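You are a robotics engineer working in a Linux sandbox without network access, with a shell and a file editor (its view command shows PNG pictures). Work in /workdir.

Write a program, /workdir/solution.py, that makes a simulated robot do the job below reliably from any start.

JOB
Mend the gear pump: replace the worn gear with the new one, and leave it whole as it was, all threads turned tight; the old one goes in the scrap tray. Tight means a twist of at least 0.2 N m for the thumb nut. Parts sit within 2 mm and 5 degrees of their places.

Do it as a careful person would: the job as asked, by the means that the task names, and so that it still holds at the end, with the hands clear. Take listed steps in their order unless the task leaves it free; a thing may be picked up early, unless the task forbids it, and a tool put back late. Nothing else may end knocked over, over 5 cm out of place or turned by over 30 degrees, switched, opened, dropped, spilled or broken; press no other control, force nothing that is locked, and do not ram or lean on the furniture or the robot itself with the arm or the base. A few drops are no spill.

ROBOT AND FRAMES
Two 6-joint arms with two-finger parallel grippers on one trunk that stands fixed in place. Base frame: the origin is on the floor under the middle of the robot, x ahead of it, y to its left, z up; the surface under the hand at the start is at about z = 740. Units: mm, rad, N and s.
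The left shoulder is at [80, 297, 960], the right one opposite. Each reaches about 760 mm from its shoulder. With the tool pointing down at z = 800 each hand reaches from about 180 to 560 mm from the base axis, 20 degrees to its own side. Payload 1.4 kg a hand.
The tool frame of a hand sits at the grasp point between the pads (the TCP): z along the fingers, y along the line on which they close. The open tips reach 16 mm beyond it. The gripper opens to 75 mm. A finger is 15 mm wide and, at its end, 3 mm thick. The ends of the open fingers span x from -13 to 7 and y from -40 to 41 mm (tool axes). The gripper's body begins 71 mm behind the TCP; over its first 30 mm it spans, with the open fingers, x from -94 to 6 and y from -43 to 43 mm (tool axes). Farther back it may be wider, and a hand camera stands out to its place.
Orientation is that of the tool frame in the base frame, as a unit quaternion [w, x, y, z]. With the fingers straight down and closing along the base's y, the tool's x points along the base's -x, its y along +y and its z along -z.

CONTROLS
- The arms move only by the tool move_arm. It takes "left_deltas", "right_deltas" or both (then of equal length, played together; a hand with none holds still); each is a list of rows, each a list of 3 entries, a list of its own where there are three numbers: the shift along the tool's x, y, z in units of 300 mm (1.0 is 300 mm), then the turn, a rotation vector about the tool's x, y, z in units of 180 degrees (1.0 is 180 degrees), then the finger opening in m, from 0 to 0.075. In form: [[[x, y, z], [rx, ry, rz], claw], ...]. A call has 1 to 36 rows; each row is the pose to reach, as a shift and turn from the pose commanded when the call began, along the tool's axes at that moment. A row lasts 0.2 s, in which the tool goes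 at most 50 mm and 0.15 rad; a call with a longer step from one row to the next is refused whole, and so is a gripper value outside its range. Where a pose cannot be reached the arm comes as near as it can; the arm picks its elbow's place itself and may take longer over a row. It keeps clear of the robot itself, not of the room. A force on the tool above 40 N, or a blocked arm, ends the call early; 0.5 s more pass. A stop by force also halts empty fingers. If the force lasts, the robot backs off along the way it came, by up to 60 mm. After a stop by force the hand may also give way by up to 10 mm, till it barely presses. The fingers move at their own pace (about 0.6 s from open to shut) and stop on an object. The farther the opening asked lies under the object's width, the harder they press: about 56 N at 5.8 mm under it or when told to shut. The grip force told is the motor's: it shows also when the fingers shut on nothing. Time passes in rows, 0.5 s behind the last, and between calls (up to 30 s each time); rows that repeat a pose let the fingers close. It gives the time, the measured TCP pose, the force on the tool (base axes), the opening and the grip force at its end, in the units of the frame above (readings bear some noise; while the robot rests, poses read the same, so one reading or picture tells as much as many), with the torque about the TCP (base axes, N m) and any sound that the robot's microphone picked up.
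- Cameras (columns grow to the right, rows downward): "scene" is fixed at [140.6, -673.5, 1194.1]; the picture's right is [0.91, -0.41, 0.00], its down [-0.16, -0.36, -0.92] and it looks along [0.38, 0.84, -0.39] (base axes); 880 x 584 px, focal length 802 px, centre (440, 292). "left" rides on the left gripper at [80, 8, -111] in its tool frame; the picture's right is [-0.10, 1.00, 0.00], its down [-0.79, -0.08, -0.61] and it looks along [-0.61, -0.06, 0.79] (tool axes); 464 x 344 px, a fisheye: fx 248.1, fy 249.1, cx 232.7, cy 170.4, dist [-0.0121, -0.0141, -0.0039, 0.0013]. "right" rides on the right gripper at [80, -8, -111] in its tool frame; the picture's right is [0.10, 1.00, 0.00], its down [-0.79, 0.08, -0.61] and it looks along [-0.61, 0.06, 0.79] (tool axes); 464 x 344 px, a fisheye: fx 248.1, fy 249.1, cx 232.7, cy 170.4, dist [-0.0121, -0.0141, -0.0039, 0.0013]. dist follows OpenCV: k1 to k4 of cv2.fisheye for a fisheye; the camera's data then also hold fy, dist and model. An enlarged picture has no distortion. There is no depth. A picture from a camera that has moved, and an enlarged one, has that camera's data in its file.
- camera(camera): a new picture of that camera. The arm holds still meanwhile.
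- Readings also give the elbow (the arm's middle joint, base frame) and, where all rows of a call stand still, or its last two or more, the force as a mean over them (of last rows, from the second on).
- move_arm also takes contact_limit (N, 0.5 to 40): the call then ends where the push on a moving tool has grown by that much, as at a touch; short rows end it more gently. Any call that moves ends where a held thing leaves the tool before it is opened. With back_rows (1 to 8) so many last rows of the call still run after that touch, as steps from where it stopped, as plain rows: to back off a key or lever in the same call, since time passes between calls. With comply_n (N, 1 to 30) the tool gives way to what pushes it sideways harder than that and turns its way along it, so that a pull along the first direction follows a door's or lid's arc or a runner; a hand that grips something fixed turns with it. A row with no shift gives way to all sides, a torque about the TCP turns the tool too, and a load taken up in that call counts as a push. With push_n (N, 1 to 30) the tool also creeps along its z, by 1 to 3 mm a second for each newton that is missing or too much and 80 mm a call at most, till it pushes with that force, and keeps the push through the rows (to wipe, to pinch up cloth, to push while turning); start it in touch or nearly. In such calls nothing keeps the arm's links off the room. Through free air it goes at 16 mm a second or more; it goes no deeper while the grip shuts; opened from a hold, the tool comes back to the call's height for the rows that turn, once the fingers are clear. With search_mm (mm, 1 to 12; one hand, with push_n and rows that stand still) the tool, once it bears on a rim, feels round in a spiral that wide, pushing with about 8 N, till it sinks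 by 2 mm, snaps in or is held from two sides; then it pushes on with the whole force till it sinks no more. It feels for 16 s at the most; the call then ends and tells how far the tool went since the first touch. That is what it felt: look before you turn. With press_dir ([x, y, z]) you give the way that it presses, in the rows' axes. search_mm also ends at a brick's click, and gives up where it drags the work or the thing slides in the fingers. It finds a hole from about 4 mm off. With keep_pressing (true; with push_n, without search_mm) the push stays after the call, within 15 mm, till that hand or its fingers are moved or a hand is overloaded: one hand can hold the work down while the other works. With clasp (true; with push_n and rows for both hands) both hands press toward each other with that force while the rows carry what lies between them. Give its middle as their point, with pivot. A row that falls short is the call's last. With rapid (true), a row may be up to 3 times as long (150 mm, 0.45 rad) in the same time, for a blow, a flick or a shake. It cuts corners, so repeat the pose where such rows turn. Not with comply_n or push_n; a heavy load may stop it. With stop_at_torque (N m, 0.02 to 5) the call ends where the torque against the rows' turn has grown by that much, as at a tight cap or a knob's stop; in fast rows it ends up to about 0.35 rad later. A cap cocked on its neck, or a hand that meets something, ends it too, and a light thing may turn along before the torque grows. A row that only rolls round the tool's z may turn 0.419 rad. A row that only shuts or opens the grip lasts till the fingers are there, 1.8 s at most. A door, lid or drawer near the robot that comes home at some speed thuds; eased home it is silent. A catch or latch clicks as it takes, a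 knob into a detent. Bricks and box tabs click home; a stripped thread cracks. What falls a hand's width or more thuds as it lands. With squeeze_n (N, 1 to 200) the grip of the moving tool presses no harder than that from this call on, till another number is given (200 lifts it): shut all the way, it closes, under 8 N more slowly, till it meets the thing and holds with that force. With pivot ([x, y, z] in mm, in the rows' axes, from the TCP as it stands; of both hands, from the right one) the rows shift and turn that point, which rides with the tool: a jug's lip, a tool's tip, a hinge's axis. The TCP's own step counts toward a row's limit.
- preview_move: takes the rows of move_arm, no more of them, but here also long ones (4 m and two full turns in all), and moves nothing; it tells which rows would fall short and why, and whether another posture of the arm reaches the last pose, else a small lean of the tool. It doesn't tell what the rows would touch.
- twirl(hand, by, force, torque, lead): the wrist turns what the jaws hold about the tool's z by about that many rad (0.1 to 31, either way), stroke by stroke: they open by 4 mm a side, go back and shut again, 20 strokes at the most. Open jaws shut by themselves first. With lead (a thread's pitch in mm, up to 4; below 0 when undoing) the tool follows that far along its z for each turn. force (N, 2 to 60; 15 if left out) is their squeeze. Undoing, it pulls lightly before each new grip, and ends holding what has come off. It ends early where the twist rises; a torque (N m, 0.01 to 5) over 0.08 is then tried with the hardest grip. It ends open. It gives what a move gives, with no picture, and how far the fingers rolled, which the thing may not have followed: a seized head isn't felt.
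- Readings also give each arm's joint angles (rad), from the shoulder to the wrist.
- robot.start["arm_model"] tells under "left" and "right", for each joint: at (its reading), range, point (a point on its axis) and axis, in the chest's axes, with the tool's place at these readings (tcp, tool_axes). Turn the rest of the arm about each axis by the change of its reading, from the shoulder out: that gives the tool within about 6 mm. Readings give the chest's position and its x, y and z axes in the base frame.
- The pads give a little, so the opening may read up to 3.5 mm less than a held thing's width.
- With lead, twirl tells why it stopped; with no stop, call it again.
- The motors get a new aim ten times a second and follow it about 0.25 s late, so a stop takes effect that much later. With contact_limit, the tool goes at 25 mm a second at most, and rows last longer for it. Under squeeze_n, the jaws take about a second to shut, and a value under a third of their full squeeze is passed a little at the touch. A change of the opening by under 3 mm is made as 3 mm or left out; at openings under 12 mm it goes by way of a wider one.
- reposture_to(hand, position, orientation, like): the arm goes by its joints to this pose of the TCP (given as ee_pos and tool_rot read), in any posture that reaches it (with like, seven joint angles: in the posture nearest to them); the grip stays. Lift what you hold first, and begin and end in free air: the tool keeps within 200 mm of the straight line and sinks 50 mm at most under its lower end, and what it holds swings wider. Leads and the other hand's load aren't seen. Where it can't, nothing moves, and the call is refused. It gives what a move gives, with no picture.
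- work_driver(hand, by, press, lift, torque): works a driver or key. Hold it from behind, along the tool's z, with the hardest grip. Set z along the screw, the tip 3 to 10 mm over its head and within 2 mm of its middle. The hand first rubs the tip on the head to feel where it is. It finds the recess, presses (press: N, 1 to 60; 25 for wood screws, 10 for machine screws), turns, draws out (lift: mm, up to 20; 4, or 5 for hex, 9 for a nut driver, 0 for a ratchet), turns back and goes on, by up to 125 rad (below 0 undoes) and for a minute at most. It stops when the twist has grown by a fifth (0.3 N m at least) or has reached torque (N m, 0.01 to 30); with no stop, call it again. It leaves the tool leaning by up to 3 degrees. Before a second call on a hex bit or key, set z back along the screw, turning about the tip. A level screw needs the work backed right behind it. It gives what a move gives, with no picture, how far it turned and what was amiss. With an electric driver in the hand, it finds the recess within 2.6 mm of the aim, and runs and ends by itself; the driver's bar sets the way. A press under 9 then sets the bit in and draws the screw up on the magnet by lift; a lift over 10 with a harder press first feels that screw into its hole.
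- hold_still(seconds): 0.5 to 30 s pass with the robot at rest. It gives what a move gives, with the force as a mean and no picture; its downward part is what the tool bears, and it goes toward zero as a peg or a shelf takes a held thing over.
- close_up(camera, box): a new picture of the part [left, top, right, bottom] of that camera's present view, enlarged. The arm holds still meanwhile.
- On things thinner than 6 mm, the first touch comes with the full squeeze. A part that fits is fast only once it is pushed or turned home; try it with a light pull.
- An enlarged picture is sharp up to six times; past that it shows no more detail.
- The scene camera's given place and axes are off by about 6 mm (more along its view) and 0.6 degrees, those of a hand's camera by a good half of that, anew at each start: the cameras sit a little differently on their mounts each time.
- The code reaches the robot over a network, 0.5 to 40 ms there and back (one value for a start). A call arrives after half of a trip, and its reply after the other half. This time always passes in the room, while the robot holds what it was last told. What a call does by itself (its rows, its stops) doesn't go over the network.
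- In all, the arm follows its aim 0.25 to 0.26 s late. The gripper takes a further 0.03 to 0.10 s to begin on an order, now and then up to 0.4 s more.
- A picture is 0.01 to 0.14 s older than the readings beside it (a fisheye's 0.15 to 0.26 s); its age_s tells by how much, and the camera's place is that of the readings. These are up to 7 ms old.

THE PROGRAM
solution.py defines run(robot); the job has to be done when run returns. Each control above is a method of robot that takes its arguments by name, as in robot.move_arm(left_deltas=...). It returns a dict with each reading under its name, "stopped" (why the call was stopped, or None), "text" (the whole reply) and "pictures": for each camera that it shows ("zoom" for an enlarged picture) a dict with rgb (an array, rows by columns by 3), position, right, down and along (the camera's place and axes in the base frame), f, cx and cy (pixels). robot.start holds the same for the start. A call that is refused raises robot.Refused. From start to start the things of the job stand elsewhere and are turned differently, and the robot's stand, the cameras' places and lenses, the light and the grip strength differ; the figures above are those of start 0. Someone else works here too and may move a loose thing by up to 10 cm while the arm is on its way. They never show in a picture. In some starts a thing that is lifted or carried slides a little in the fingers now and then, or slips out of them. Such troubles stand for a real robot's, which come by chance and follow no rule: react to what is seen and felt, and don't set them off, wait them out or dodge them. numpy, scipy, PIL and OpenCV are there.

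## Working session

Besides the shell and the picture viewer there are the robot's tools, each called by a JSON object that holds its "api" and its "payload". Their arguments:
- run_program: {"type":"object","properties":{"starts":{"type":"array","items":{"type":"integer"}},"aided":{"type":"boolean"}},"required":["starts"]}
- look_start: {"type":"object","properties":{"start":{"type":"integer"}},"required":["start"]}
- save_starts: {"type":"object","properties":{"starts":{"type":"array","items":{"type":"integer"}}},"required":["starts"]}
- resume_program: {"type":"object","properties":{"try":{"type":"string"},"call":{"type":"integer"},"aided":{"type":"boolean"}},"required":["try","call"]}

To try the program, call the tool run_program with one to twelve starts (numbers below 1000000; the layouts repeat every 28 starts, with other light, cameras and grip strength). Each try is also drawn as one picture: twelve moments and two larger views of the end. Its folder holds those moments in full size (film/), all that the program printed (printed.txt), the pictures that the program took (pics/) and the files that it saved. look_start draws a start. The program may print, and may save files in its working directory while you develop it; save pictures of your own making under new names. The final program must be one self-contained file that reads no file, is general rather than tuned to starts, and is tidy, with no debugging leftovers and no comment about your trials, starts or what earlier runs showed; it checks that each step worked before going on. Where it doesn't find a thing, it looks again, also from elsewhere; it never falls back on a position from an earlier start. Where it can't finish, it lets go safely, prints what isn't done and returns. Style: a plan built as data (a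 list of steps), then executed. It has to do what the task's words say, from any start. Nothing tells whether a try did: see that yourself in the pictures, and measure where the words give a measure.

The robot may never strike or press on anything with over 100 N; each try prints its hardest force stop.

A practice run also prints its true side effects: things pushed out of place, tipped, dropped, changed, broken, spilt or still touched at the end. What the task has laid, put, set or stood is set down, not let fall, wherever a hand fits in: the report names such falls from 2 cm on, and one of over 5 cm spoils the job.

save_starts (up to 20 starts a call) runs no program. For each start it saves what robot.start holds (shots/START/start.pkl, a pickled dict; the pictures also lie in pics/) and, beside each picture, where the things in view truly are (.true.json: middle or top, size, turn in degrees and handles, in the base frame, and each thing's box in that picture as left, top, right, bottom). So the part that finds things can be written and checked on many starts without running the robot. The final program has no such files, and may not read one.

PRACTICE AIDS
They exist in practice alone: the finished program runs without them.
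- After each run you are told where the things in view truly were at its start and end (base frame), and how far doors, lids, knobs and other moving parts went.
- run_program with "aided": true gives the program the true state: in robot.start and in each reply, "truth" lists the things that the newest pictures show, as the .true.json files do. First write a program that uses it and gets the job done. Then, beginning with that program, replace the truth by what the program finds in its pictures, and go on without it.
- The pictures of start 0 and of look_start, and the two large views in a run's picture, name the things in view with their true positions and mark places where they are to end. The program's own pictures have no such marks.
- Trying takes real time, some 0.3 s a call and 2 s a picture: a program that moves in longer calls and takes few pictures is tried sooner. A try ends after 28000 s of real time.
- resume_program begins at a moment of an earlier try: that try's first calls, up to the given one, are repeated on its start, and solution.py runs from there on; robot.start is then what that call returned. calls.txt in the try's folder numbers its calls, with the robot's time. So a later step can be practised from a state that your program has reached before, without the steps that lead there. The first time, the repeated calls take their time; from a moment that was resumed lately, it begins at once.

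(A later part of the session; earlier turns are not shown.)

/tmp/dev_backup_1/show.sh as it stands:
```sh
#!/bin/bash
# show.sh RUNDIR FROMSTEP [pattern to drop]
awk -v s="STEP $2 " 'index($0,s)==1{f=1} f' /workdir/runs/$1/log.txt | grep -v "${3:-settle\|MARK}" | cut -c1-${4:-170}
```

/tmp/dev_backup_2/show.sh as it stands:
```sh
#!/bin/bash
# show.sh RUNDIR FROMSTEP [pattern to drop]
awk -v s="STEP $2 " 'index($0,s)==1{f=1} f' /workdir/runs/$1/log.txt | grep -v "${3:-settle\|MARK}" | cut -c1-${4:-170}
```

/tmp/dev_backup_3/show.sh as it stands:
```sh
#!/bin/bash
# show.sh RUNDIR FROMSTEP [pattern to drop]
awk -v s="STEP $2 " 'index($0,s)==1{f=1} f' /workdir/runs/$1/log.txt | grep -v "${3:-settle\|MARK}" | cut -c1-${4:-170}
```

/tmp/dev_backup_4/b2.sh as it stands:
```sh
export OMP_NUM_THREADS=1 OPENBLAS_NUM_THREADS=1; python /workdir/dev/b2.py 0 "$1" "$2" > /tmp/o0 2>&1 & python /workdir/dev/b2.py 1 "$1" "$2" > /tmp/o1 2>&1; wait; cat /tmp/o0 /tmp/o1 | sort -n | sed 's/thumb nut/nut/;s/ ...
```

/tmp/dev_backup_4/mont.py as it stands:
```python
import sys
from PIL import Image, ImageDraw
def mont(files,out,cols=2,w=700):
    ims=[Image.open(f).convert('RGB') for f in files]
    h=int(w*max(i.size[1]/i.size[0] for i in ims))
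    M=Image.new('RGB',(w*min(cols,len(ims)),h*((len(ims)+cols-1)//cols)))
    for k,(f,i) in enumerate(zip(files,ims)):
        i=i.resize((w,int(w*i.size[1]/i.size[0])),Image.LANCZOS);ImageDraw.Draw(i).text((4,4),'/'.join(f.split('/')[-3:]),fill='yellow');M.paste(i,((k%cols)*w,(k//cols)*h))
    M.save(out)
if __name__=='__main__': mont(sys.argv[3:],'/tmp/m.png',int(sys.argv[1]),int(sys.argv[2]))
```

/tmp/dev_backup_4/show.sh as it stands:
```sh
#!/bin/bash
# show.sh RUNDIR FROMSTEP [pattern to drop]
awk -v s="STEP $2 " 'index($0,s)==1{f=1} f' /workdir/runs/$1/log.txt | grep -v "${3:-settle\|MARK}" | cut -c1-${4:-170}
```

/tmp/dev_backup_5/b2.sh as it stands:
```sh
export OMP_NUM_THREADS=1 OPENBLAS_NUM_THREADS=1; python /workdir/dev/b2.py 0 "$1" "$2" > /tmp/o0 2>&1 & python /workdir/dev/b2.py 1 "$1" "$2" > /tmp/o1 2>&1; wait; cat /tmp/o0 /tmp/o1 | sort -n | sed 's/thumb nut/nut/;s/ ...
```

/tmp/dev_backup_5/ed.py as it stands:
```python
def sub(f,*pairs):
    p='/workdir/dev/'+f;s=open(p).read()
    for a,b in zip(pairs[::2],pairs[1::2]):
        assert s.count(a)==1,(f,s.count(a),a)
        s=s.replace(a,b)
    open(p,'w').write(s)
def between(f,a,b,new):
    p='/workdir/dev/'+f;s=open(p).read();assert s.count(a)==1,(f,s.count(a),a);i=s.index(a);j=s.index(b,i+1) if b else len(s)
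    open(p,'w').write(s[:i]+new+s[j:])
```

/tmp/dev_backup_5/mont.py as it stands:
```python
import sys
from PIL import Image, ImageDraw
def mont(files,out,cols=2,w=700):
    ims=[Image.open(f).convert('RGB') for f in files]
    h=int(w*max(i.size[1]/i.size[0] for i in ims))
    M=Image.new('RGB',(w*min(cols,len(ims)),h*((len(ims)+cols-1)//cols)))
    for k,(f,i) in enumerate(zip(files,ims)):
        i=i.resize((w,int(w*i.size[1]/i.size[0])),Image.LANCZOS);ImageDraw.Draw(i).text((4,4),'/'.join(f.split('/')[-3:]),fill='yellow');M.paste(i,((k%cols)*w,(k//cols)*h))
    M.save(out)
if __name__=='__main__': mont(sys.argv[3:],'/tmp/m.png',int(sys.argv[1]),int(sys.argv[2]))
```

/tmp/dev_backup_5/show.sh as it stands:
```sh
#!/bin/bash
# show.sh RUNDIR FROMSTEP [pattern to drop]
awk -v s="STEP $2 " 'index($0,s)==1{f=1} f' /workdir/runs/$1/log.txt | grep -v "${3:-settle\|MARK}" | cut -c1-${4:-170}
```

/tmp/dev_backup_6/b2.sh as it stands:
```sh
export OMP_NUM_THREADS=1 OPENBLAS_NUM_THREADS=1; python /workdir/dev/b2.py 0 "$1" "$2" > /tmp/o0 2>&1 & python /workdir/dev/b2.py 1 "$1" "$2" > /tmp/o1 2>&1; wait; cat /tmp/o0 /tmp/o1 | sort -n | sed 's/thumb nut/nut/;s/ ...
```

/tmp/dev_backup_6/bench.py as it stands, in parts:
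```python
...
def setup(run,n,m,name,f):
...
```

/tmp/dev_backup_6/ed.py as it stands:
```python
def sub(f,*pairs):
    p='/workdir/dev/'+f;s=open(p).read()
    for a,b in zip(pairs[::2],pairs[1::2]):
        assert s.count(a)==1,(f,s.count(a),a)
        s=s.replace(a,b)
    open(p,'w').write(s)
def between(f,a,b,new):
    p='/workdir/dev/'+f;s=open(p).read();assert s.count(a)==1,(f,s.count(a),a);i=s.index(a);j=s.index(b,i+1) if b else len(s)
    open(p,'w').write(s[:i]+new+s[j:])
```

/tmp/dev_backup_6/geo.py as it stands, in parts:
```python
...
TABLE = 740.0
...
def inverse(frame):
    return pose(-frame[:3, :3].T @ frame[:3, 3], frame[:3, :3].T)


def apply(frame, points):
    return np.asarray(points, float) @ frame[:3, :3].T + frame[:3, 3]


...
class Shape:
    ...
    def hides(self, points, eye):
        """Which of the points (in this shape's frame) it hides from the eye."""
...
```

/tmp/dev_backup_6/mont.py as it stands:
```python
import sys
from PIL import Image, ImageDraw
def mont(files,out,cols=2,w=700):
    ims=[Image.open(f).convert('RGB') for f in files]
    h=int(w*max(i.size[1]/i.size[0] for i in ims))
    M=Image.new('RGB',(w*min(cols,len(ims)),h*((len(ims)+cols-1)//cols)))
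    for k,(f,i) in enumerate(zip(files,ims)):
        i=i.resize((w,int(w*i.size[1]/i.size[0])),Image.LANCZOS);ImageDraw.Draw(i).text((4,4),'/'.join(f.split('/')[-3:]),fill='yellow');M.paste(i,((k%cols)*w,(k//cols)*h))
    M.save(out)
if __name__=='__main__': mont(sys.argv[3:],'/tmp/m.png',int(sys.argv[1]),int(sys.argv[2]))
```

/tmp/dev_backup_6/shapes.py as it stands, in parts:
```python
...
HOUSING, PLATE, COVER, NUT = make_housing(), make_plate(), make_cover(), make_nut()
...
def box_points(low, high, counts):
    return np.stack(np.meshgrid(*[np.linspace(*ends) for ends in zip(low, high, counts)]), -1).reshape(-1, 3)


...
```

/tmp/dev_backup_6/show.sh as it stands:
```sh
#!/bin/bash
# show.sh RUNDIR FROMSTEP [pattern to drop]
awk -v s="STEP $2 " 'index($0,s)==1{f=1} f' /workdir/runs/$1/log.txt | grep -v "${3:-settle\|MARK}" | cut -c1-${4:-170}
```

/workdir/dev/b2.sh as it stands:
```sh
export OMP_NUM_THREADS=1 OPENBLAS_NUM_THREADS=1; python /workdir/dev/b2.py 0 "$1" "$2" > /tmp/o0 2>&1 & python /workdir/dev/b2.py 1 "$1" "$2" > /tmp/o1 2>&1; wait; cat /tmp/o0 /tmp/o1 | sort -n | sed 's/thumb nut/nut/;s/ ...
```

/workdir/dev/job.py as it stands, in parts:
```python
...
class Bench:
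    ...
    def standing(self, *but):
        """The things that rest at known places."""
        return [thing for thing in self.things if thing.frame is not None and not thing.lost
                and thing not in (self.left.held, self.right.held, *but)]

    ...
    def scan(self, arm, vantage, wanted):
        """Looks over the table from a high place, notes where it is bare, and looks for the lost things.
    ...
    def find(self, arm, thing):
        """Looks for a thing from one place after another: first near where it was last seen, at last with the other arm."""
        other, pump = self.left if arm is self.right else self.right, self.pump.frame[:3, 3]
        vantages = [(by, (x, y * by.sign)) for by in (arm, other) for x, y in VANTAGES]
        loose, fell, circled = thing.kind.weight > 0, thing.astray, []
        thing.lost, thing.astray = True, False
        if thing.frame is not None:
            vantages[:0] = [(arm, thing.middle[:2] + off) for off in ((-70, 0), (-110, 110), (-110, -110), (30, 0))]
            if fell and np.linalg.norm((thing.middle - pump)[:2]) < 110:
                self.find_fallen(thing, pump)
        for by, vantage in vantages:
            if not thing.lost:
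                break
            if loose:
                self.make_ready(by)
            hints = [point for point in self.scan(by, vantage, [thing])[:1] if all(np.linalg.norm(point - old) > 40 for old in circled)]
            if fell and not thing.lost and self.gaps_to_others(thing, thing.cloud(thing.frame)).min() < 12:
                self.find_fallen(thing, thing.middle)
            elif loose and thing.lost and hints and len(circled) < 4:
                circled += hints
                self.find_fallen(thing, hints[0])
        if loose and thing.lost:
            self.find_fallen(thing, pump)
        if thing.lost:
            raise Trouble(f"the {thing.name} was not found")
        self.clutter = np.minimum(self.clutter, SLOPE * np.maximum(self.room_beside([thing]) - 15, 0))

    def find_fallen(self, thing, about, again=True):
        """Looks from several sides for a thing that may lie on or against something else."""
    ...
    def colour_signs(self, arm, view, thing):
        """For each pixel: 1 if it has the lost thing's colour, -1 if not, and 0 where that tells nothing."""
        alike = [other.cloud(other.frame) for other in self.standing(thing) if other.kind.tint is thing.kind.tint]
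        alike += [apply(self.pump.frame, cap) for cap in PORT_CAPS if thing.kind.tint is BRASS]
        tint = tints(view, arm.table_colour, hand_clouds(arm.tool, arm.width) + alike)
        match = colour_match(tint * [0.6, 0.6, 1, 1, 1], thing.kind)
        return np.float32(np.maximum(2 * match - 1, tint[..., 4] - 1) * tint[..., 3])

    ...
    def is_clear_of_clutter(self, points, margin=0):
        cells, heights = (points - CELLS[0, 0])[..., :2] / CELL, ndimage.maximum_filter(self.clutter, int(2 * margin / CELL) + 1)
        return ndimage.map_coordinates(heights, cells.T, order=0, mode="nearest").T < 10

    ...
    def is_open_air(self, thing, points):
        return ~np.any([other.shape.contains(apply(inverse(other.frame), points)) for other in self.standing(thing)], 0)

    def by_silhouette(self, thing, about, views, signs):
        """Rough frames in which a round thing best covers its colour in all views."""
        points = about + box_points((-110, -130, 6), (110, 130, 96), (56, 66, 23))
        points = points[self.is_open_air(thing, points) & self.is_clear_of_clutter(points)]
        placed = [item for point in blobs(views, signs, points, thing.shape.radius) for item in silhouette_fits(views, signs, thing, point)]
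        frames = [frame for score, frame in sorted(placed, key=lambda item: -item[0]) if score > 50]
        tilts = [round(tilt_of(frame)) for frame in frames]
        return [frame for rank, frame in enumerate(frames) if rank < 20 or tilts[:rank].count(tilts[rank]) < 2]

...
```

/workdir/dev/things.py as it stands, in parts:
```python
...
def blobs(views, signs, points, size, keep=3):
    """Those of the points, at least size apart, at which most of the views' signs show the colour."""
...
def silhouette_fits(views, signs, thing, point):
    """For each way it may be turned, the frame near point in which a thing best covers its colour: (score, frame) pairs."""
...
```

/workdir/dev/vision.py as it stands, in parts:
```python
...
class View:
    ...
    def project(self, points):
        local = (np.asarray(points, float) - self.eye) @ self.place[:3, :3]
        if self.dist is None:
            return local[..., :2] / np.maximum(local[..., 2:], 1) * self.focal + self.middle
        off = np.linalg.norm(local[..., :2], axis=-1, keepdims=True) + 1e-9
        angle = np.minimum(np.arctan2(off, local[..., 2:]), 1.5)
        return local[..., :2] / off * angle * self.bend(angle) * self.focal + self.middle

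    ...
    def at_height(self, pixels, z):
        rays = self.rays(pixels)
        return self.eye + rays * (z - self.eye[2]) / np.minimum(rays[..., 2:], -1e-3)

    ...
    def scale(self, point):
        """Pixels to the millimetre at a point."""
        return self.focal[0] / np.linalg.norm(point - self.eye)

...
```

```bash
cd /workdir/dev; timeout 560 bash b2.sh "cover,wear plate" 041_start127,042_start128,042_start134,045,049 | cut -c1-110
```

```text
0 041_127 410 FOUND wear plate 0.50 1373 at [428.37 204.84 784.7 ] tilt 43 colour 1.00 19s | 0.52 1374 at [428
1 041_127 427 FOUND wear plate 0.62 1370 at [428.89 205.77 784.59] tilt 43 colour 0.99 19s | 0.63 1370 at [428
2 042_128 491 FOUND cover 0.40 1399 at [400.44 238.11 791.9 ] tilt 61 colour 0.98 22s | 0.40 1373 at [400.64 2
3 042_128 508 FOUND cover 0.46 1532 at [401.12 238.33 791.97] tilt 62 colour 0.97 23s | 0.47 1532 at [401.15 2
4 042_128 830 FOUND wear plate 0.42 1131 at [443. 182.52 785.36] tilt 1 colour 0.97 17s | 0.43 1130 at [443.01
5 042_128 852 lost wear plate 0.17 1148 at [477.56 169.64 802.88] tilt 76 17s | 0.26 1143 at [590.39 204.75 77
6 042_134 456 FOUND cover 0.51 1445 at [549.68 144.42 808.02] tilt 34 colour 0.99 21s | 0.51 1448 at [549.67 1
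7 045_142 649 FOUND cover 0.39 1586 at [533.92 176. 816.14] tilt 1 colour 1.00 22s | 0.39 1048 at [629.46 164.
8 045_142 666 lost cover 0.38 1369 at [532.7 175.16 815.68] tilt 1 colour 1.00 22s | 0.39 1187 at [623.49 183.
9 045_147 522 FOUND cover 0.45 1545 at [335.17 274.7 768.39] tilt 22 colour 0.99 20s | 0.45 1544 at [335.16 27
10 045_147 539 FOUND cover 0.61 1589 at [334.68 273.77 768.09] tilt 22 colour 0.93 22s | 0.61 1595 at [334.68 
11 045_148 427 FOUND cover 0.52 1417 at [411.92 289.62 750.68] tilt 4 colour 0.97 21s | 0.52 1412 at [411.92 2
12 045_148 444 FOUND cover 0.59 1508 at [410.59 288.63 752.5 ] tilt 4 colour 0.99 21s | 0.59 1507 at [410.59 2
13 045_148 759 FOUND cover 0.42 1407 at [429.73 267.28 752.52] tilt 6 colour 0.96 21s | 0.43 1407 at [429.73 2
14 045_148 776 FOUND cover 0.53 1528 at [428.86 267.9 753.81] tilt 5 colour 0.98 22s | 0.53 1528 at [428.86 26
15 045_149 446 FOUND wear plate 0.60 1333 at [405.5 -12.47 746.64] tilt 5 colour 0.93 16s | 0.60 1333 at [405.
16 045_149 463 FOUND wear plate 0.72 1354 at [405.32 -11.99 748. ] tilt 5 colour 0.98 17s | 0.72 1354 at [405.
17 045_151 426 FOUND wear plate 0.64 1325 at [502.99 333.75 746.99] tilt 5 colour 0.89 17s | 0.64 1325 at [502
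18 045_151 443 FOUND wear plate 0.79 1366 at [502.66 333.43 746.98] tilt 6 colour 0.98 17s | 0.80 1360 at [502
19 049_152 625 FOUND wear plate 0.72 1404 at [368.86 42.04 745.44] tilt 0 colour 0.99 16s | 0.72 1404 at [368.
20 049_152 738 FOUND cover 0.46 1510 at [494.62 217.36 808.04] tilt 24 colour 0.99 22s | 0.42 1054 at [570.77 
21 049_152 755 lost cover 0.34 1472 at [496.49 216.99 806.4 ] tilt 26 colour 0.99 22s | 0.29 1011 at [560.51 2
22 049_154 637 FOUND cover 0.65 1593 at [282.71 96.23 749.77] tilt 1 colour 1.00 22s | 0.65 1593 at [282.71 96
23 049_156 1582 FOUND cover 0.49 1574 at [445.58 181.62 816.19] tilt 1 colour 1.00 22s | 0.49 1574 at [445.57 
24 049_157 437 FOUND wear plate 0.71 1355 at [400.34 291.1 747.07] tilt 4 colour 0.97 17s | 0.71 1355 at [400.
25 049_157 454 FOUND wear plate 0.72 1379 at [400.18 290.85 747.44] tilt 4 colour 0.86 18s | 0.73 1376 at [400
26 049_157 758 FOUND cover 0.44 1469 at [487.31 220.99 797.45] tilt 0 colour 1.00 23s | 0.44 1470 at [487.28 2
27 049_157 775 FOUND cover 0.57 1490 at [489.79 221.64 797.45] tilt 1 colour 1.00 23s | 0.58 1492 at [489.79 2
28 049_159 311 FOUND cover 0.50 1563 at [364.99 203.41 752.3 ] tilt 8 colour 0.83 23s | 0.50 1561 at [364.99 2
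29 049_159 328 FOUND cover 0.55 1589 at [364.06 203.12 753.79] tilt 6 colour 0.82 23s | 0.55 1589 at [364.07 2
30 049_159 626 lost cover 0.11 1151 at [461.52 351.05 790.28] tilt 85 21s | 0.32 897 at [552.51 383.28 783.92]
31 049_159 643 lost cover 0.15 667 at [432.95 335.55 776.72] tilt 27 22s | 0.39 1057 at [563.15 333.59 764.04]
32 049_161 415 FOUND cover 0.42 1586 at [456.39 167.02 795.79] tilt 22 colour 0.98 23s | 0.42 1587 at [456.39 
33 049_161 432 FOUND cover 0.58 1590 at [456.81 166.55 795.6 ] tilt 21 colour 0.94 24s | 0.59 1592 at [456.81 
34 049_161 500 FOUND wear plate 0.60 1399 at [427.03 39.97 753.51] tilt 11 colour 0.95 18s | 0.60 1386 at [426
35 049_161 517 FOUND wear plate 0.64 1405 at [426.62 40.8 754.79] tilt 10 colour 0.95 18s | 0.64 1403 at [426.
```

```bash
cd /workdir/dev; timeout 560 bash b2.sh "cover,wear plate" 042_start129,042_start130,042_start131,042_start132,042_start133,042_start135,042_start136,042_start137 | cut -c1-110 | grep lost; grep -h "fallen cover" ../runs/049_start159/log.txt
```

```text
1 042_129 578 lost wear plate 0.33 1135 at [ 270.78 -202.11 777.93] tilt 62 colour 0.65 20s | 0.33 1154 at [26
3 042_130 969 lost wear plate 0.27 1380 at [320.67 -69.92 773.29] tilt 53 colour 0.51 17s | 0.13 946 at [ 322.
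6 042_131 844 lost wear plate 0.35 1149 at [209.72 -96.62 791.38] tilt 62 colour 0.63 19s | 0.41 951 at [228.7
10 042_132 642 lost wear plate 0.17 1279 at [ 575.67 -140.78 760.27] tilt 25 18s | 0.00 0 at [0. 0. 4.] tilt 0
11 042_133 386 lost cover 0.31 944 at [277.99 54.61 768.23] tilt 123 colour 0.50 20s | 0.29 960 at [262.3 63.1
17 042_135 865 lost wear plate 0.33 1174 at [ 208.96 -193.97 794.04] tilt 62 colour 0.51 16s | 0.35 965 at [ 2
20 042_136 890 lost wear plate 0.35 930 at [266.92 -12.49 775.6 ] tilt 85 colour 0.03 17s | 0.37 961 at [266.7
22 042_137 698 lost wear plate 0.20 1184 at [ 261.41 -308.84 790.89] tilt 56 15s | 0.29 1288 at [ 276.2 -316.8
  fallen cover 0.50 1561 at [364.99 203.4  752.27] tilt 8
  fallen cover 0.55 1589 at [364.07 203.12 753.78] tilt 6
  fallen cover 0.32 897 at [552.51 383.28 783.92] tilt 127
  fallen cover 0.39 1057 at [563.15 333.59 764.04] tilt 126
  fallen cover 0.56 1585 at [309.63  68.85 751.23] tilt 1
  fallen cover 0.63 1598 at [309.2   69.96 749.62] tilt 1
```

```bash
cd /workdir; dev/show.sh 049_start155 4 'settle\|sight\|held\|lifted\|look thumb nut False\|colour\|stroke\|twist\|slide\|line up\|MARK\|closed\|sweep\|down\|pull' 150 | grep -n -B12 -A6 "not found" | head -80
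```

```text
3-STEP 6 take off thumb nut 3 call 155 t 396.9
4-   SLIP thumb nut at [454.64 349.21 829.4 ] since 557.4 from [463.77 327.85 804.24] call 207
5-TROUBLE the thumb nut slipped out of the fingers
6-  fallen thumb nut 0.00 0 at [ 0.  0. 18.] tilt 0
7-  fallen thumb nut 0.00 0 at [ 0.  0. 18.] tilt 0
8-   STOP left left hand out of reach, approached as far as the arm can: row 12 (row 12: joint 4 at its end (1 is at the shoulder); short by 11.0 mm and
9-  fallen thumb nut 0.00 0 at [ 0.  0. 18.] tilt 0
10-  fallen thumb nut 0.00 0 at [ 0.  0. 18.] tilt 0
11-  look scrap tray True 0.66 330/330 at [541.68 -83.46 746.55] tilt 3 yaw 91
12-  fallen thumb nut 0.00 0 at [ 0.  0. 18.] tilt 0
13-  look scrap tray True 0.67 330/330 at [541.66 -84.7  747.  ] tilt 2 yaw 91
14-  fallen thumb nut 0.00 0 at [ 0.  0. 18.] tilt 0
15:TROUBLE the thumb nut was not found
16-  look scrap tray True 0.69 331/331 at [541.75 -84.28 747.13] tilt 2 yaw 91
17-  fallen thumb nut 0.00 0 at [ 0.  0. 18.] tilt 0
18-   STOP left left hand out of reach, approached as far as the arm can: row 11 (row 11: joint 4 at its end (1 is at the shoulder); short by 5.0 mm and 
19-  fallen thumb nut 0.00 0 at [ 0.  0. 18.] tilt 0
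20-   STOP left left hand out of reach, approached as far as the arm can: row 11 (row 11: joint 4 at its end (1 is at the shoulder); short by 8.0 mm and 
21-  fallen thumb nut 0.00 0 at [ 0.  0. 18.] tilt 0
22-  fallen thumb nut 0.00 0 at [ 0.  0. 18.] tilt 0
23-  look scrap tray True 0.69 331/331 at [541.91 -84.36 747.35] tilt 2 yaw 91
24-  fallen thumb nut 0.00 0 at [ 0.  0. 18.] tilt 0
25:TROUBLE the thumb nut was not found
26-  fallen thumb nut 0.00 0 at [ 0.  0. 18.] tilt 0
27-   STOP left left hand out of reach, approached as far as the arm can: row 11 (row 11: joint 4 at its end (1 is at the shoulder); short by 8.0 mm and 
28-  fallen thumb nut 0.00 0 at [ 0.  0. 18.] tilt 0
29-   STOP left left hand out of reach, approached as far as the arm can: row 11 (row 11: joint 4 at its end (1 is at the shoulder); short by 8.0 mm and 
30-  fallen thumb nut 0.00 0 at [ 0.  0. 18.] tilt 0
31-  fallen thumb nut 0.00 0 at [ 0.  0. 18.] tilt 0
32-  look scrap tray True 0.68 331/331 at [542.28 -84.81 747.28] tilt 2 yaw 91
33-  fallen thumb nut 0.00 0 at [ 0.  0. 18.] tilt 0
34:TROUBLE the thumb nut was not found
35-  fallen thumb nut 0.00 0 at [ 0.  0. 18.] tilt 0
36-   STOP left left hand out of reach, approached as far as the arm can: row 12 (row 12: joint 4 at its end (1 is at the shoulder); short by 14.0 mm and
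37-  fallen thumb nut 0.00 0 at [ 0.  0. 18.] tilt 0
38-  fallen thumb nut 0.00 0 at [ 0.  0. 18.] tilt 0
39-  fallen thumb nut 0.68 254 at [452.82 353.09 763.85] tilt 3
40-  fallen thumb nut 0.65 433 at [452.76 353.31 763.28] tilt 2
```

```bash
cd /workdir; ls runs/049_start155/o | grep "fallen0.jpg" | head -30 | tr '\n' ' '; f=$(ls runs/049_start155/o | grep "fallen0.jpg" | head -1 | cut -c1-4); python dev/mont.py 4 400 runs/049_start155/o/${f}_fallen[0-3].jpg; dev/show.sh 049_start155 6 'settle\|sight\|held\|lifted\|colour\|stroke\|twist\|slide\|line up\|MARK\|closed\|sweep\|down\|pull' 150 | grep -n -A10 "fallen thumb nut 0.68"
```

```text
0226_fallen0.jpg 0250_fallen0.jpg 0275_fallen0.jpg 0299_fallen0.jpg 0354_fallen0.jpg 0466_fallen0.jpg 0503_fallen0.jpg 0529_fallen0.jpg 0554_fallen0.jpg 0584_fallen0.jpg 0707_fallen0.jpg 0731_fallen0.jpg 0756_fallen0.jpg 0781_fallen0.jpg 0805_fallen0.jpg 0934_fallen0.jpg 0958_fallen0.jpg 0983_fallen0.jpg 1007_fallen0.jpg 1049_fallen0.jpg 1066_fallen0.jpg 1250_fallen0.jpg 1267_fallen0.jpg 1642_fallen0.jpg 1659_fallen0.jpg 238:  fallen thumb nut 0.68 254 at [452.82 353.09 763.85] tilt 3
239-  fallen thumb nut 0.65 433 at [452.76 353.31 763.28] tilt 2
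240-  relay thumb nut by left to [368. 528. 740.] 0 cost 1.72 [75. -5.] (19.5, 25, 8, False, 0, 0, 20) goal pitch -5.0
241-  look thumb nut True 0.84 76/123 at [451.7  353.51 745.68] tilt 2 yaw -4
242-  look thumb nut True 0.81 73/125 at [451.86 353.16 746.28] tilt 2 yaw -5
243-  look thumb nut True 0.81 134/134 at [371.1  528.24 741.7 ] tilt 1 yaw -35
244-STEP 7 take off thumb nut 4 call 1097 t 1620.4
245-STEP 8 take off the cover call 1153 t 1786.2
246-  relay cover by left to [316.  24. 740.] 0 cost 1.68 [-88.81  10.  ] (18.5, 26, 8.5, False, 0, 0, 20) goal pitch 10.0
247-  look cover True 0.68 384/403 at [318.63  21.92 738.72] tilt 1 yaw 47
248-STEP 9 take off the wear plate call 1183 t 1824.2
```

View /tmp/m.png

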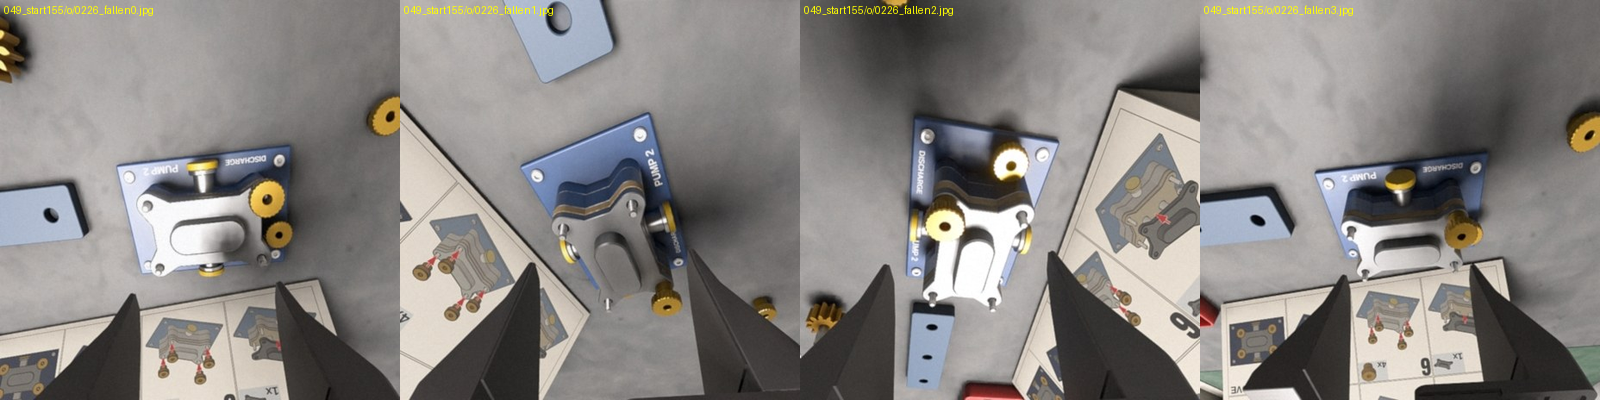

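```bash
cd /workdir/dev; cat > /tmp/t.py <<'E'
exec(open('/workdir/dev/bench.py').read())
for n in (226,250,466,503):
    run='049_start155';f=f'/workdir/runs/{run}/o/{n:04d}_fallen0.pkl'
    job,arm,views,thing,old,bl=setup(run,n,155,'thumb nut',f)
    about=np.array([*views[3].at_height(np.array([232.,232.]),TABLE+30)[:2],TABLE]);signs=[]
    for v in views:
        arm.error[:]=0;arm.read=v.place@inverse(arm.mount);arm.width=75
        signs.append(job.colour_signs(arm,v,thing))
    P=np.array([[452.8,353.1,763.8]])
    print(n,about,[round(float(np.sqrt(ndimage.map_coordinates(cv2.GaussianBlur(s.clip(0),(0,0),thing.shape.radius/4*v.scale(P[0])),v.project(P).T[::-1],order=1))[0]),2) for v,s in zip(views,signs)], job.is_open_air(thing,P), job.is_clear_of_clutter(P))
    points = about + box_points((-110, -130, 6), (110, 130, 96), (56, 66, 23))
    points = points[job.is_open_air(thing, points) & job.is_clear_of_clutter(points)]
    B=blobs(views,signs,points,thing.shape.radius);print(B)
    for b in B+[P[0]]: print(max(s for s,_ in silhouette_fits(views,signs,thing,b)))
    if n==226: cv2.imwrite('/tmp/m.png',np.hstack([np.uint8(127+127*s) for s in signs]))
E
python /tmp/t.py
```

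```text
226 [403.55 278.77 740.  ] [0.9, 0.04, 0.51, 0.13] [ True] [ True]
[array([449.55, 348.77, 782.82]), array([453.55, 356.77, 758.27])]
-6.477538108825684
29.808161973953247
27.08481454849243
250 [634.98  74.83 740.  ] [0.0, 0.0, 0.0, 0.0] [ True] [ True]
[array([656.98, 168.83, 758.27]), array([648.98, 168.83, 782.82]), array([676.98, 152.83, 750.09])]
-106.65807342529297
-28.031201232195585
-134.76762771606445
0.0
466 [405.39 281.51 740.  ] [0.91, 0.03, 0.51, 0.09] [ True] [ True]
[array([451.39, 347.51, 778.73]), array([455.39, 355.51, 754.18]), array([443.39, 351.51, 803.27])]
-46.34825038909912
-29.778019964694977
-147.725830078125
-23.497497081756592
503 [526.1  -59.04 740.  ] [0.0, 0.0, 0.0, 0.0] [ True] [ True]
[array([568.1 ,  70.96, 791.  ]), array([572.1 ,  18.96, 791.  ])]
-235.64508819580078
-151.0920639038086
0.0
```

```bash
cd /workdir/dev; cp job.py /tmp/job_before.py; (timeout 570 bash b2.sh "thumb nut" 045,049 > /tmp/nut_before.txt); cut -c1-100 /tmp/nut_before.txt | awk '{print $1,$2,$3,$4,$6,$7}' | tr '\n' ';'
```

```text
0 045_142 980 FOUND 0.64 526;1 045_143 113 lost 0.00 0;2 045_143 138 lost 0.00 0;3 045_143 434 FOUND 0.61 562;4 045_144 368 FOUND 0.48 464;5 045_144 405 FOUND 0.50 502;6 045_146 293 FOUND 0.51 570;7 045_146 971 FOUND 0.59 476;8 045_146 988 FOUND 0.65 531;9 045_147 215 FOUND 0.52 357;10 045_147 232 FOUND 0.62 409;11 045_147 339 FOUND 0.61 508;12 045_148 110 lost 0.00 0;13 045_148 246 FOUND 0.54 560;14 045_148 263 FOUND 0.65 550;15 045_149 145 lost 0.00 0;16 045_149 375 FOUND 0.62 343;17 045_151 1033 FOUND 0.68 554;18 049_153 341 FOUND 0.68 548;19 049_154 295 FOUND 0.56 367;20 049_154 312 FOUND 0.61 457;21 049_154 949 lost 0.00 0;22 049_154 973 FOUND 0.46 591;23 049_155 226 lost 0.00 0;24 049_155 250 lost 0.00 0;25 049_155 1642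 FOUND 0.45 343;26 049_155 1659 FOUND 0.51 375;27 049_157 111 lost 0.00 0;28 049_157 188 FOUND 0.47 596;29 049_157 205 FOUND 0.61 579;30 049_157 305 lost 0.00 0;31 049_159 812 FOUND 0.63 530;32 049_159 1126 FOUND 0.56 475;33 049_159 1143 FOUND 0.63 528;34 049_161 229 FOUND 0.56 584;
```

```bash
cd /workdir/dev; python - <<'E'
from ed import *
sub('job.py','''        placed = [item for point in blobs(views, signs, points, thing.shape.radius) for item in silhouette_fits(views, signs, thing, point)]
''','''        placed, back = [], inverse(self.pump.frame)
        for point in blobs(views, signs, points, thing.shape.radius):
            clear = [(view, sign) for view, sign in zip(views, signs) if not HOUSING.hides(apply(back, [point]), apply(back, view.eye))[0]]
            placed += silhouette_fits(*(zip(*clear) if len(clear) > 1 else (views, signs)), thing, point)
''',
'''        loose, fell, circled = thing.kind.weight > 0, thing.astray, []
''','''        loose, fell, hints, circled = thing.kind.weight > 0, thing.astray, [], []
''',
'''                self.find_fallen(thing, pump)
        for by, vantage in vantages:''','''                self.find_fallen(thing, pump)
                hints.append(thing.middle)
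        for by, vantage in vantages:''',
'''            hints = [point for point in self.scan(by, vantage, [thing])[:1] if all(np.linalg.norm(point - old) > 40 for old in circled)]
''','''            hints = [point for point in hints + self.scan(by, vantage, [thing])[:1]
                     if all(np.linalg.norm((point - old)[:2]) > 40 for old in circled)]
''',
'''and hints and len(circled) < 4:
                circled += hints
''','''and hints and len(circled) < 5:
                circled.append(hints[0])
''')
E
(timeout 570 bash b2.sh "thumb nut" 045,049 > /tmp/nut_after.txt); cut -c1-100 /tmp/nut_after.txt | awk '{print $1,$2,$3,$4,$6,$7}' | tr '\n' ';'
```

```text
0 045_142 980 FOUND 0.64 526;1 045_143 113 lost 0.00 0;2 045_143 138 lost 0.00 0;3 045_143 434 FOUND 0.61 562;4 045_144 368 FOUND 0.48 464;5 045_144 405 FOUND 0.50 502;6 045_146 293 FOUND 0.51 570;7 045_146 971 FOUND 0.59 476;8 045_146 988 FOUND 0.65 531;9 045_147 215 FOUND 0.52 357;10 045_147 232 FOUND 0.62 409;11 045_147 339 FOUND 0.61 508;12 045_148 110 lost 0.00 0;13 045_148 246 FOUND 0.54 560;14 045_148 263 FOUND 0.65 550;15 045_149 145 lost 0.00 0;16 045_149 375 FOUND 0.62 343;17 045_151 1033 FOUND 0.68 554;18 049_153 341 FOUND 0.68 548;19 049_154 295 FOUND 0.56 367;20 049_154 312 FOUND 0.61 457;21 049_154 949 lost 0.00 0;22 049_154 973 FOUND 0.46 591;23 049_155 226 lost 0.00 0;24 049_155 250 lost 0.00 0;25 049_155 1642 FOUND 0.45 342;26 049_155 1659 FOUND 0.51 375;27 049_157 111 lost 0.00 0;28 049_157 188 FOUND 0.47 596;29 049_157 205 FOUND 0.61 579;30 049_157 305 lost 0.00 0;31 049_159 812 FOUND 0.63 530;32 049_159 1126 FOUND 0.56 475;33 049_159 1143 FOUND 0.63 528;34 049_161 229 FOUND 0.56 584;
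```

```bash
cd /workdir/dev; cat > /tmp/t.py <<'E'
exec(open('/workdir/dev/bench.py').read())
for n in (226,466):
    run='049_start155';f=f'/workdir/runs/{run}/o/{n:04d}_fallen0.pkl'
    job,arm,views,thing,old,bl=setup(run,n,155,'thumb nut',f)
    about=np.array([*views[3].at_height(np.array([232.,232.]),TABLE+30)[:2],TABLE]);signs=[]
    for v in views:
        arm.error[:]=0;arm.read=v.place@inverse(arm.mount);arm.width=75
        signs.append(job.colour_signs(arm,v,thing))
    P=np.array([[453.55, 356.77, 758.27]])
    print([[bool(s.hides(apply(inverse(p),P),apply(inverse(p),v.eye))[0]) for s,p in bl].count(True) for v in views],[bool(HOUSING.hides(apply(inverse(bl[0][1]),P),apply(inverse(bl[0][1]),v.eye))[0]) for v in views])
    for k in range(4): print(k,max(s for s,_ in silhouette_fits([views[k]],[signs[k]],thing,P[0])))
    print(max(s for s,_ in silhouette_fits(views[::2],signs[::2],thing,P[0])))
    if n==226: cv2.imwrite('/tmp/m.png',np.hstack([np.uint8(127+127*s) for s in signs]))
E
python /tmp/t.py
```

```text
[0, 2, 0, 1] [False, False, False, False]
0 113.41734313964844
1 -79.95050811767578
2 54.27001190185547
3 3.105684757232666
143.45251846313477
[0, 2, 0, 1] [False, False, False, False]
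0 116.87980651855469
1 -82.70540618896484
2 6.143172740936279
3 0.19526328146457672
91.61430931091309
```

```bash
cd /workdir/dev; python - <<'E'
from ed import *
sub('job.py','''        placed, back = [], inverse(self.pump.frame)
''','''        placed, others = [], [(other.shape, inverse(other.frame)) for other in self.standing(thing)]
''','''            clear = [(view, sign) for view, sign in zip(views, signs) if not HOUSING.hides(apply(back, [point]), apply(back, view.eye))[0]]
''','''            clear = [(view, sign) for view, sign in zip(views, signs)
                     if not any(shape.hides(apply(back, [point]), apply(back, view.eye))[0] for shape, back in others)]
''')
E
(timeout 570 bash b2.sh "thumb nut" 045,049 > /tmp/nut_after.txt); cut -c1-100 /tmp/nut_after.txt | awk '{print $1,$2,$3,$4,$6,$7}' | tr '\n' ';'; grep "^23" /tmp/nut_after.txt
```

```text
0 045_142 980 FOUND 0.64 526;1 045_143 113 lost 0.00 0;2 045_143 138 lost 0.00 0;3 045_143 434 FOUND 0.61 562;4 045_144 368 FOUND 0.48 464;5 045_144 405 FOUND 0.50 502;6 045_146 293 FOUND 0.51 570;7 045_146 971 FOUND 0.59 476;8 045_146 988 FOUND 0.65 531;9 045_147 215 FOUND 0.52 357;10 045_147 232 FOUND 0.62 409;11 045_147 339 FOUND 0.61 508;12 045_148 110 lost 0.00 0;13 045_148 246 FOUND 0.54 560;14 045_148 263 FOUND 0.65 550;15 045_149 145 lost 0.00 0;16 045_149 375 FOUND 0.62 343;17 045_151 1033 FOUND 0.68 554;18 049_153 341 FOUND 0.68 548;19 049_154 295 FOUND 0.56 367;20 049_154 312 FOUND 0.61 457;21 049_154 949 lost 0.00 0;22 049_154 973 FOUND 0.46 591;23 049_155 226 FOUND 0.47 314;24 049_155 250 lost 0.00 0;25 049_155 1642 FOUND 0.45 342;26 049_155 1659 FOUND 0.51 438;27 049_157 111 lost 0.00 0;28 049_157 188 FOUND 0.47 596;29 049_157 205 FOUND 0.61 579;30 049_157 305 lost 0.00 0;31 049_159 812 FOUND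 0.63 530;32 049_159 1126 FOUND 0.56 475;33 049_159 1143 FOUND 0.63 528;34 049_161 229 FOUND 0.56 584;23 049_155 226 FOUND nut 0.47 314 at [454.96 349.65 764. ] tilt 2 colour 0.88 2s | 0.00 0 at [ 0. 0. 18.] tilt 0
```

```bash
cd /workdir/dev; (timeout 570 bash b2.sh "worn gear,new gear" 045,049 > /tmp/g_after.txt); cut -c1-170 /tmp/g_after.txt | sed 's/at \[[^]]*\]//g'; cat arm.py | sed -n 1,140p
```

```text
 job.find_fallen(thing,about,False)
 ~~~~~~~~~~~~~~~^^^^^^^^^^^^^^^^^^^
 File "/workdir/dev/b2.py", line 12, in <module>
 File "<string>", line 121, in scan
 File "<string>", line 155, in find
 File "<string>", line 172, in find_fallen
 File "<string>", line 19, in __getattr__
 File "<string>", line 281, in pause
 File "<string>", line 520, in make_ready
0 045_145 578 FOUND worn gear 0.44 1131  tilt 0 colour 0.92 5s | 0.45 1127  tilt 1
AttributeError: 'Fake' object has no attribute 'hold_still'
Traceback (most recent call last):
1 045_145 595 FOUND worn gear 0.44 1133  tilt 1 colour 0.87 5s | 0.45 1132  tilt 1
2 045_146 428 FOUND worn gear 0.43 974  tilt 89 colour 0.96 4s | 0.44 978  tilt 89
3 045_146 445 FOUND worn gear 0.50 1026  tilt 91 colour 0.96 3s | 0.51 1014  tilt 91
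4 049_152 450 FOUND worn gear 0.47 1159  tilt 0 colour 0.99 4s | 0.47 1158  tilt 0
5 049_153 541 FOUND worn gear 0.40 1033  tilt 83 colour 0.92 5s | 0.41 1033  tilt 83
6 049_153 558 FOUND worn gear 0.51 982  tilt 83 colour 0.92 5s | 0.52 983  tilt 83
7 049_155 1250 FOUND worn gear 0.38 1002  tilt 61 colour 0.98 5s | 0.38 1003  tilt 61
8 049_155 1267 FOUND worn gear 0.40 1023  tilt 60 colour 0.98 5s | 0.42 1057  tilt 60
9 049_156 376 lost worn gear 0.16 834  tilt 8 1s | 0.15 835  tilt 8
10 049_156 401 lost worn gear 0.00 0  tilt 0 0s | 0.00 0  tilt 0
11 049_158 561 lost worn gear 0.15 1012  tilt 6 1s | 0.15 1013  tilt 6
12 049_158 596 lost worn gear 0.00 0  tilt 0 0s | 0.00 0  tilt 0
13 049_160 378 lost worn gear 0.14 882  tilt 6 1s | 0.14 1045  tilt 5
14 049_161 629 FOUND worn gear 0.57 1123  tilt 0 colour 0.88 4s | 0.58 1123  tilt 0
15 049_161 646 FOUND worn gear 0.60 1140  tilt 0 colour 0.90 4s | 0.61 1140  tilt 0


# ---------------------------------------------------------------- arms

class Trouble(Exception):
    """Something did not go as planned."""


def tool_pose(point, yaw, pitch=0.0, depth=0.0):
    """The tool pointing down at a point, depth beyond its TCP, with the wrist tipped by pitch to its camera's side."""
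    axes = turn([0, 0, yaw]) @ turn([0, -pitch, 0]) @ np.diag([-1.0, 1.0, -1.0])
    return pose(point - depth * axes[:, 2], axes)


def difference(to, since):
    return np.r_[to[:3, 3] - since[:3, 3], turn_vector(to[:3, :3] @ since[:3, :3].T)]


def displaced(frame, change):
    return pose(frame[:3, 3] + change[:3], turn(change[3:]) @ frame[:3, :3])


def nearest_on(way, frame):
    """The pose on a way of poses that is nearest to frame."""
    weights, poses = np.array([1, 1, 1, 60, 60, 60]) ** 2, []
    for start, end in zip(way, way[1:]):
        step = difference(end, start)
        share = (difference(frame, start) * weights) @ step / ((step * weights) @ step + 1e-9)
        poses.append(displaced(start, np.clip(share, 0, 1) * step))
    return min(poses, key=lambda item: difference(frame, item) ** 2 @ weights)


class Arm:
    """One arm. Its motors' readings are off from the true pose; sights of a landmark correct them.

    The error has lasting offsets and a passing play, each of the six joints and of the place, and
    three entries for the landmark's own place and yaw. The joints are springs: the command leads the
    goal by as much as the effort (a force at the held thing) asks for, and by a trim against friction.
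    """

    OFFSETS = np.r_[np.radians([0.7, 1.0, 1.2, 2.5, 2.0, 4.0]), 4.0, 4.0, 5.0]
    PLAY = np.r_[np.radians([0.15, 0.1, 0.15, 0.4, 0.3, 0.3]), 0.5, 0.5, 0.5]
    STIFFNESS = np.array([80, 80, 80, 40, 10, 10]) * 1e3

    def __init__(self, robot, side):
        self.robot, self.side = robot, side
        self.sign = 1 if side == "left" else -1
        self.base = np.array([60.0, 300.0 * self.sign, robot.start["chest position"][2]])
        right, along = unit([-0.098 * self.sign, 0.9952, 0]), unit([-0.6093, -0.06 * self.sign, 0.7907])
        self.mount = pose([80.5, 8 * self.sign, -110.5], np.c_[right, np.cross(along, right), along])
        self.lens = robot.start["pictures"][side]
        self.take_readings(robot.start)
        self.command = self.goal = self.read
        self.opening = min(self.width, 75.0)
        self.trim, self.effort, self.lever = np.zeros(6), np.zeros(3), np.zeros(3)
        self.held = self.held_width = self.hold = self.landmark = None
        self.table_colours, self.border = [], np.inf
        self.parked = self.hold_seen = False
        self.error = np.zeros(21)
        self.doubt = np.diag(np.r_[self.OFFSETS, self.PLAY, 0, 0, 0] ** 2)
        self.last_sight = self.read
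        self.learn(self.sensitivity(self.read, self.read[:3, 3]), np.zeros(6), np.diag([6.0, 6, 6, 9, 9, 9]) ** 2)
        self.first_doubt = self.doubt

    def take_readings(self, reply):
        w, *xyz = reply[self.side + "_tool_rot"]
        self.read = pose(reply[self.side + "_ee_pos"], Rotation.from_quat([*xyz, w]).as_matrix())
        self.force = np.array(reply[self.side + "_force"], float)
        self.torque = np.array(reply[self.side + "_torque"], float)
        self.width = float(reply[self.side + "_gripper_width"])
        self.joints = list(reply[self.side + "_joint angles"])

    def links(self, read):
        """Axes and points of the joints at a pose, and how far (mm) it lies within the arm's limits and its border in y."""
        x, _, z = read[:3, :3].T
        wrist = read[:3, 3] - 44 * x - 166.4 * z
        out = unit((wrist - self.base) * [1, 1, 0])
        across = cross(UP, out)
        swing = unit(cross(z, across))
        pitch = wrist - 74 * cross(across, swing)
        shoulder = self.base + 20 * out
        span = np.linalg.norm(pitch - shoulder)
        slope = np.arctan2((pitch - shoulder) @ UP, (pitch - shoulder) @ out)
        slope += np.arccos(np.clip((264 ** 2 + span ** 2 - 252.3 ** 2) / (2 * 264 * span), -1, 1))
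        elbow = shoulder + 264 * (np.cos(slope) * out + np.sin(slope) * UP)
        bend = np.arctan2(cross(pitch - elbow, wrist - pitch) @ across, (pitch - elbow) @ (wrist - pitch)) - 0.24
        roll = np.arctan2(cross(x, -swing) @ z, -x @ swing)
        hand = read[1, 3] + max(0, 60 * x[1] - 111 * z[1], -65 * x[1] - 75 * z[1])
        slack = min(516.3 - span, span - 150, (1.45 - abs(bend + self.error[3])) * 150, (2.059 - abs(roll)) * 100,
                    self.border - 55 - max(hand, wrist[1], pitch[1]))
        axes, points = [UP, across, across, across, swing, z], [self.base, shoulder, elbow, pitch, wrist, wrist]
        return np.array(axes), np.array(points), slack

    def sensitivity(self, read, point):
        axes, points, _ = self.links(read)
        slopes = np.hstack([np.vstack([np.cross(axes, point - points).T, axes.T]), np.eye(6, 3)])
        return np.hstack([slopes, slopes, np.zeros((6, 3))])

    def true_for(self, read):
        return displaced(read, self.sensitivity(read, read[:3, 3]) @ self.error)

    def read_for(self, true):
        read = true
        for _ in range(3):
            read = displaced(true, -self.sensitivity(read, read[:3, 3]) @ self.error)
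        return read

    @property
    def tool(self):
        return self.true_for(self.read)

    @property
    def aim(self):
        return self.true_for(self.goal)

    @property
    def table_colour(self):
        return np.median(self.table_colours, 0)

    def slack(self, true):
        return self.links(self.read_for(true))[2]

    def bearing(self, point):
        return np.arctan2(point[1] - self.base[1], point[0] - self.base[0])

    def heading(self, frame):
        """The hand's yaw, counted within the range of its wrist."""
        middle = self.bearing(frame[:3, 3])
        return middle + wrap(np.arctan2(-frame[0, 1], frame[1, 1]) - middle)

    def within_reach(self, true, margin=5):
        """The pose itself or, if the arm can't take it, one that is nearer and, if need be, less turned."""
        inward, sideways = unit((self.base - true[:3, 3]) * [1, 1, 0]), self.heading(true) - self.bearing(true[:3, 3])
        best = (-np.inf, true)
        for share, step in itertools.product((0, 0.5, 1), range(0, 300, 6)):
            near = displaced(true, np.r_[inward * step, 0, 0, -share * sideways])
            best = max(best, (self.slack(near), near), key=lambda item: item[0])
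            if best[0] > margin:
                break
        return best[1]
```

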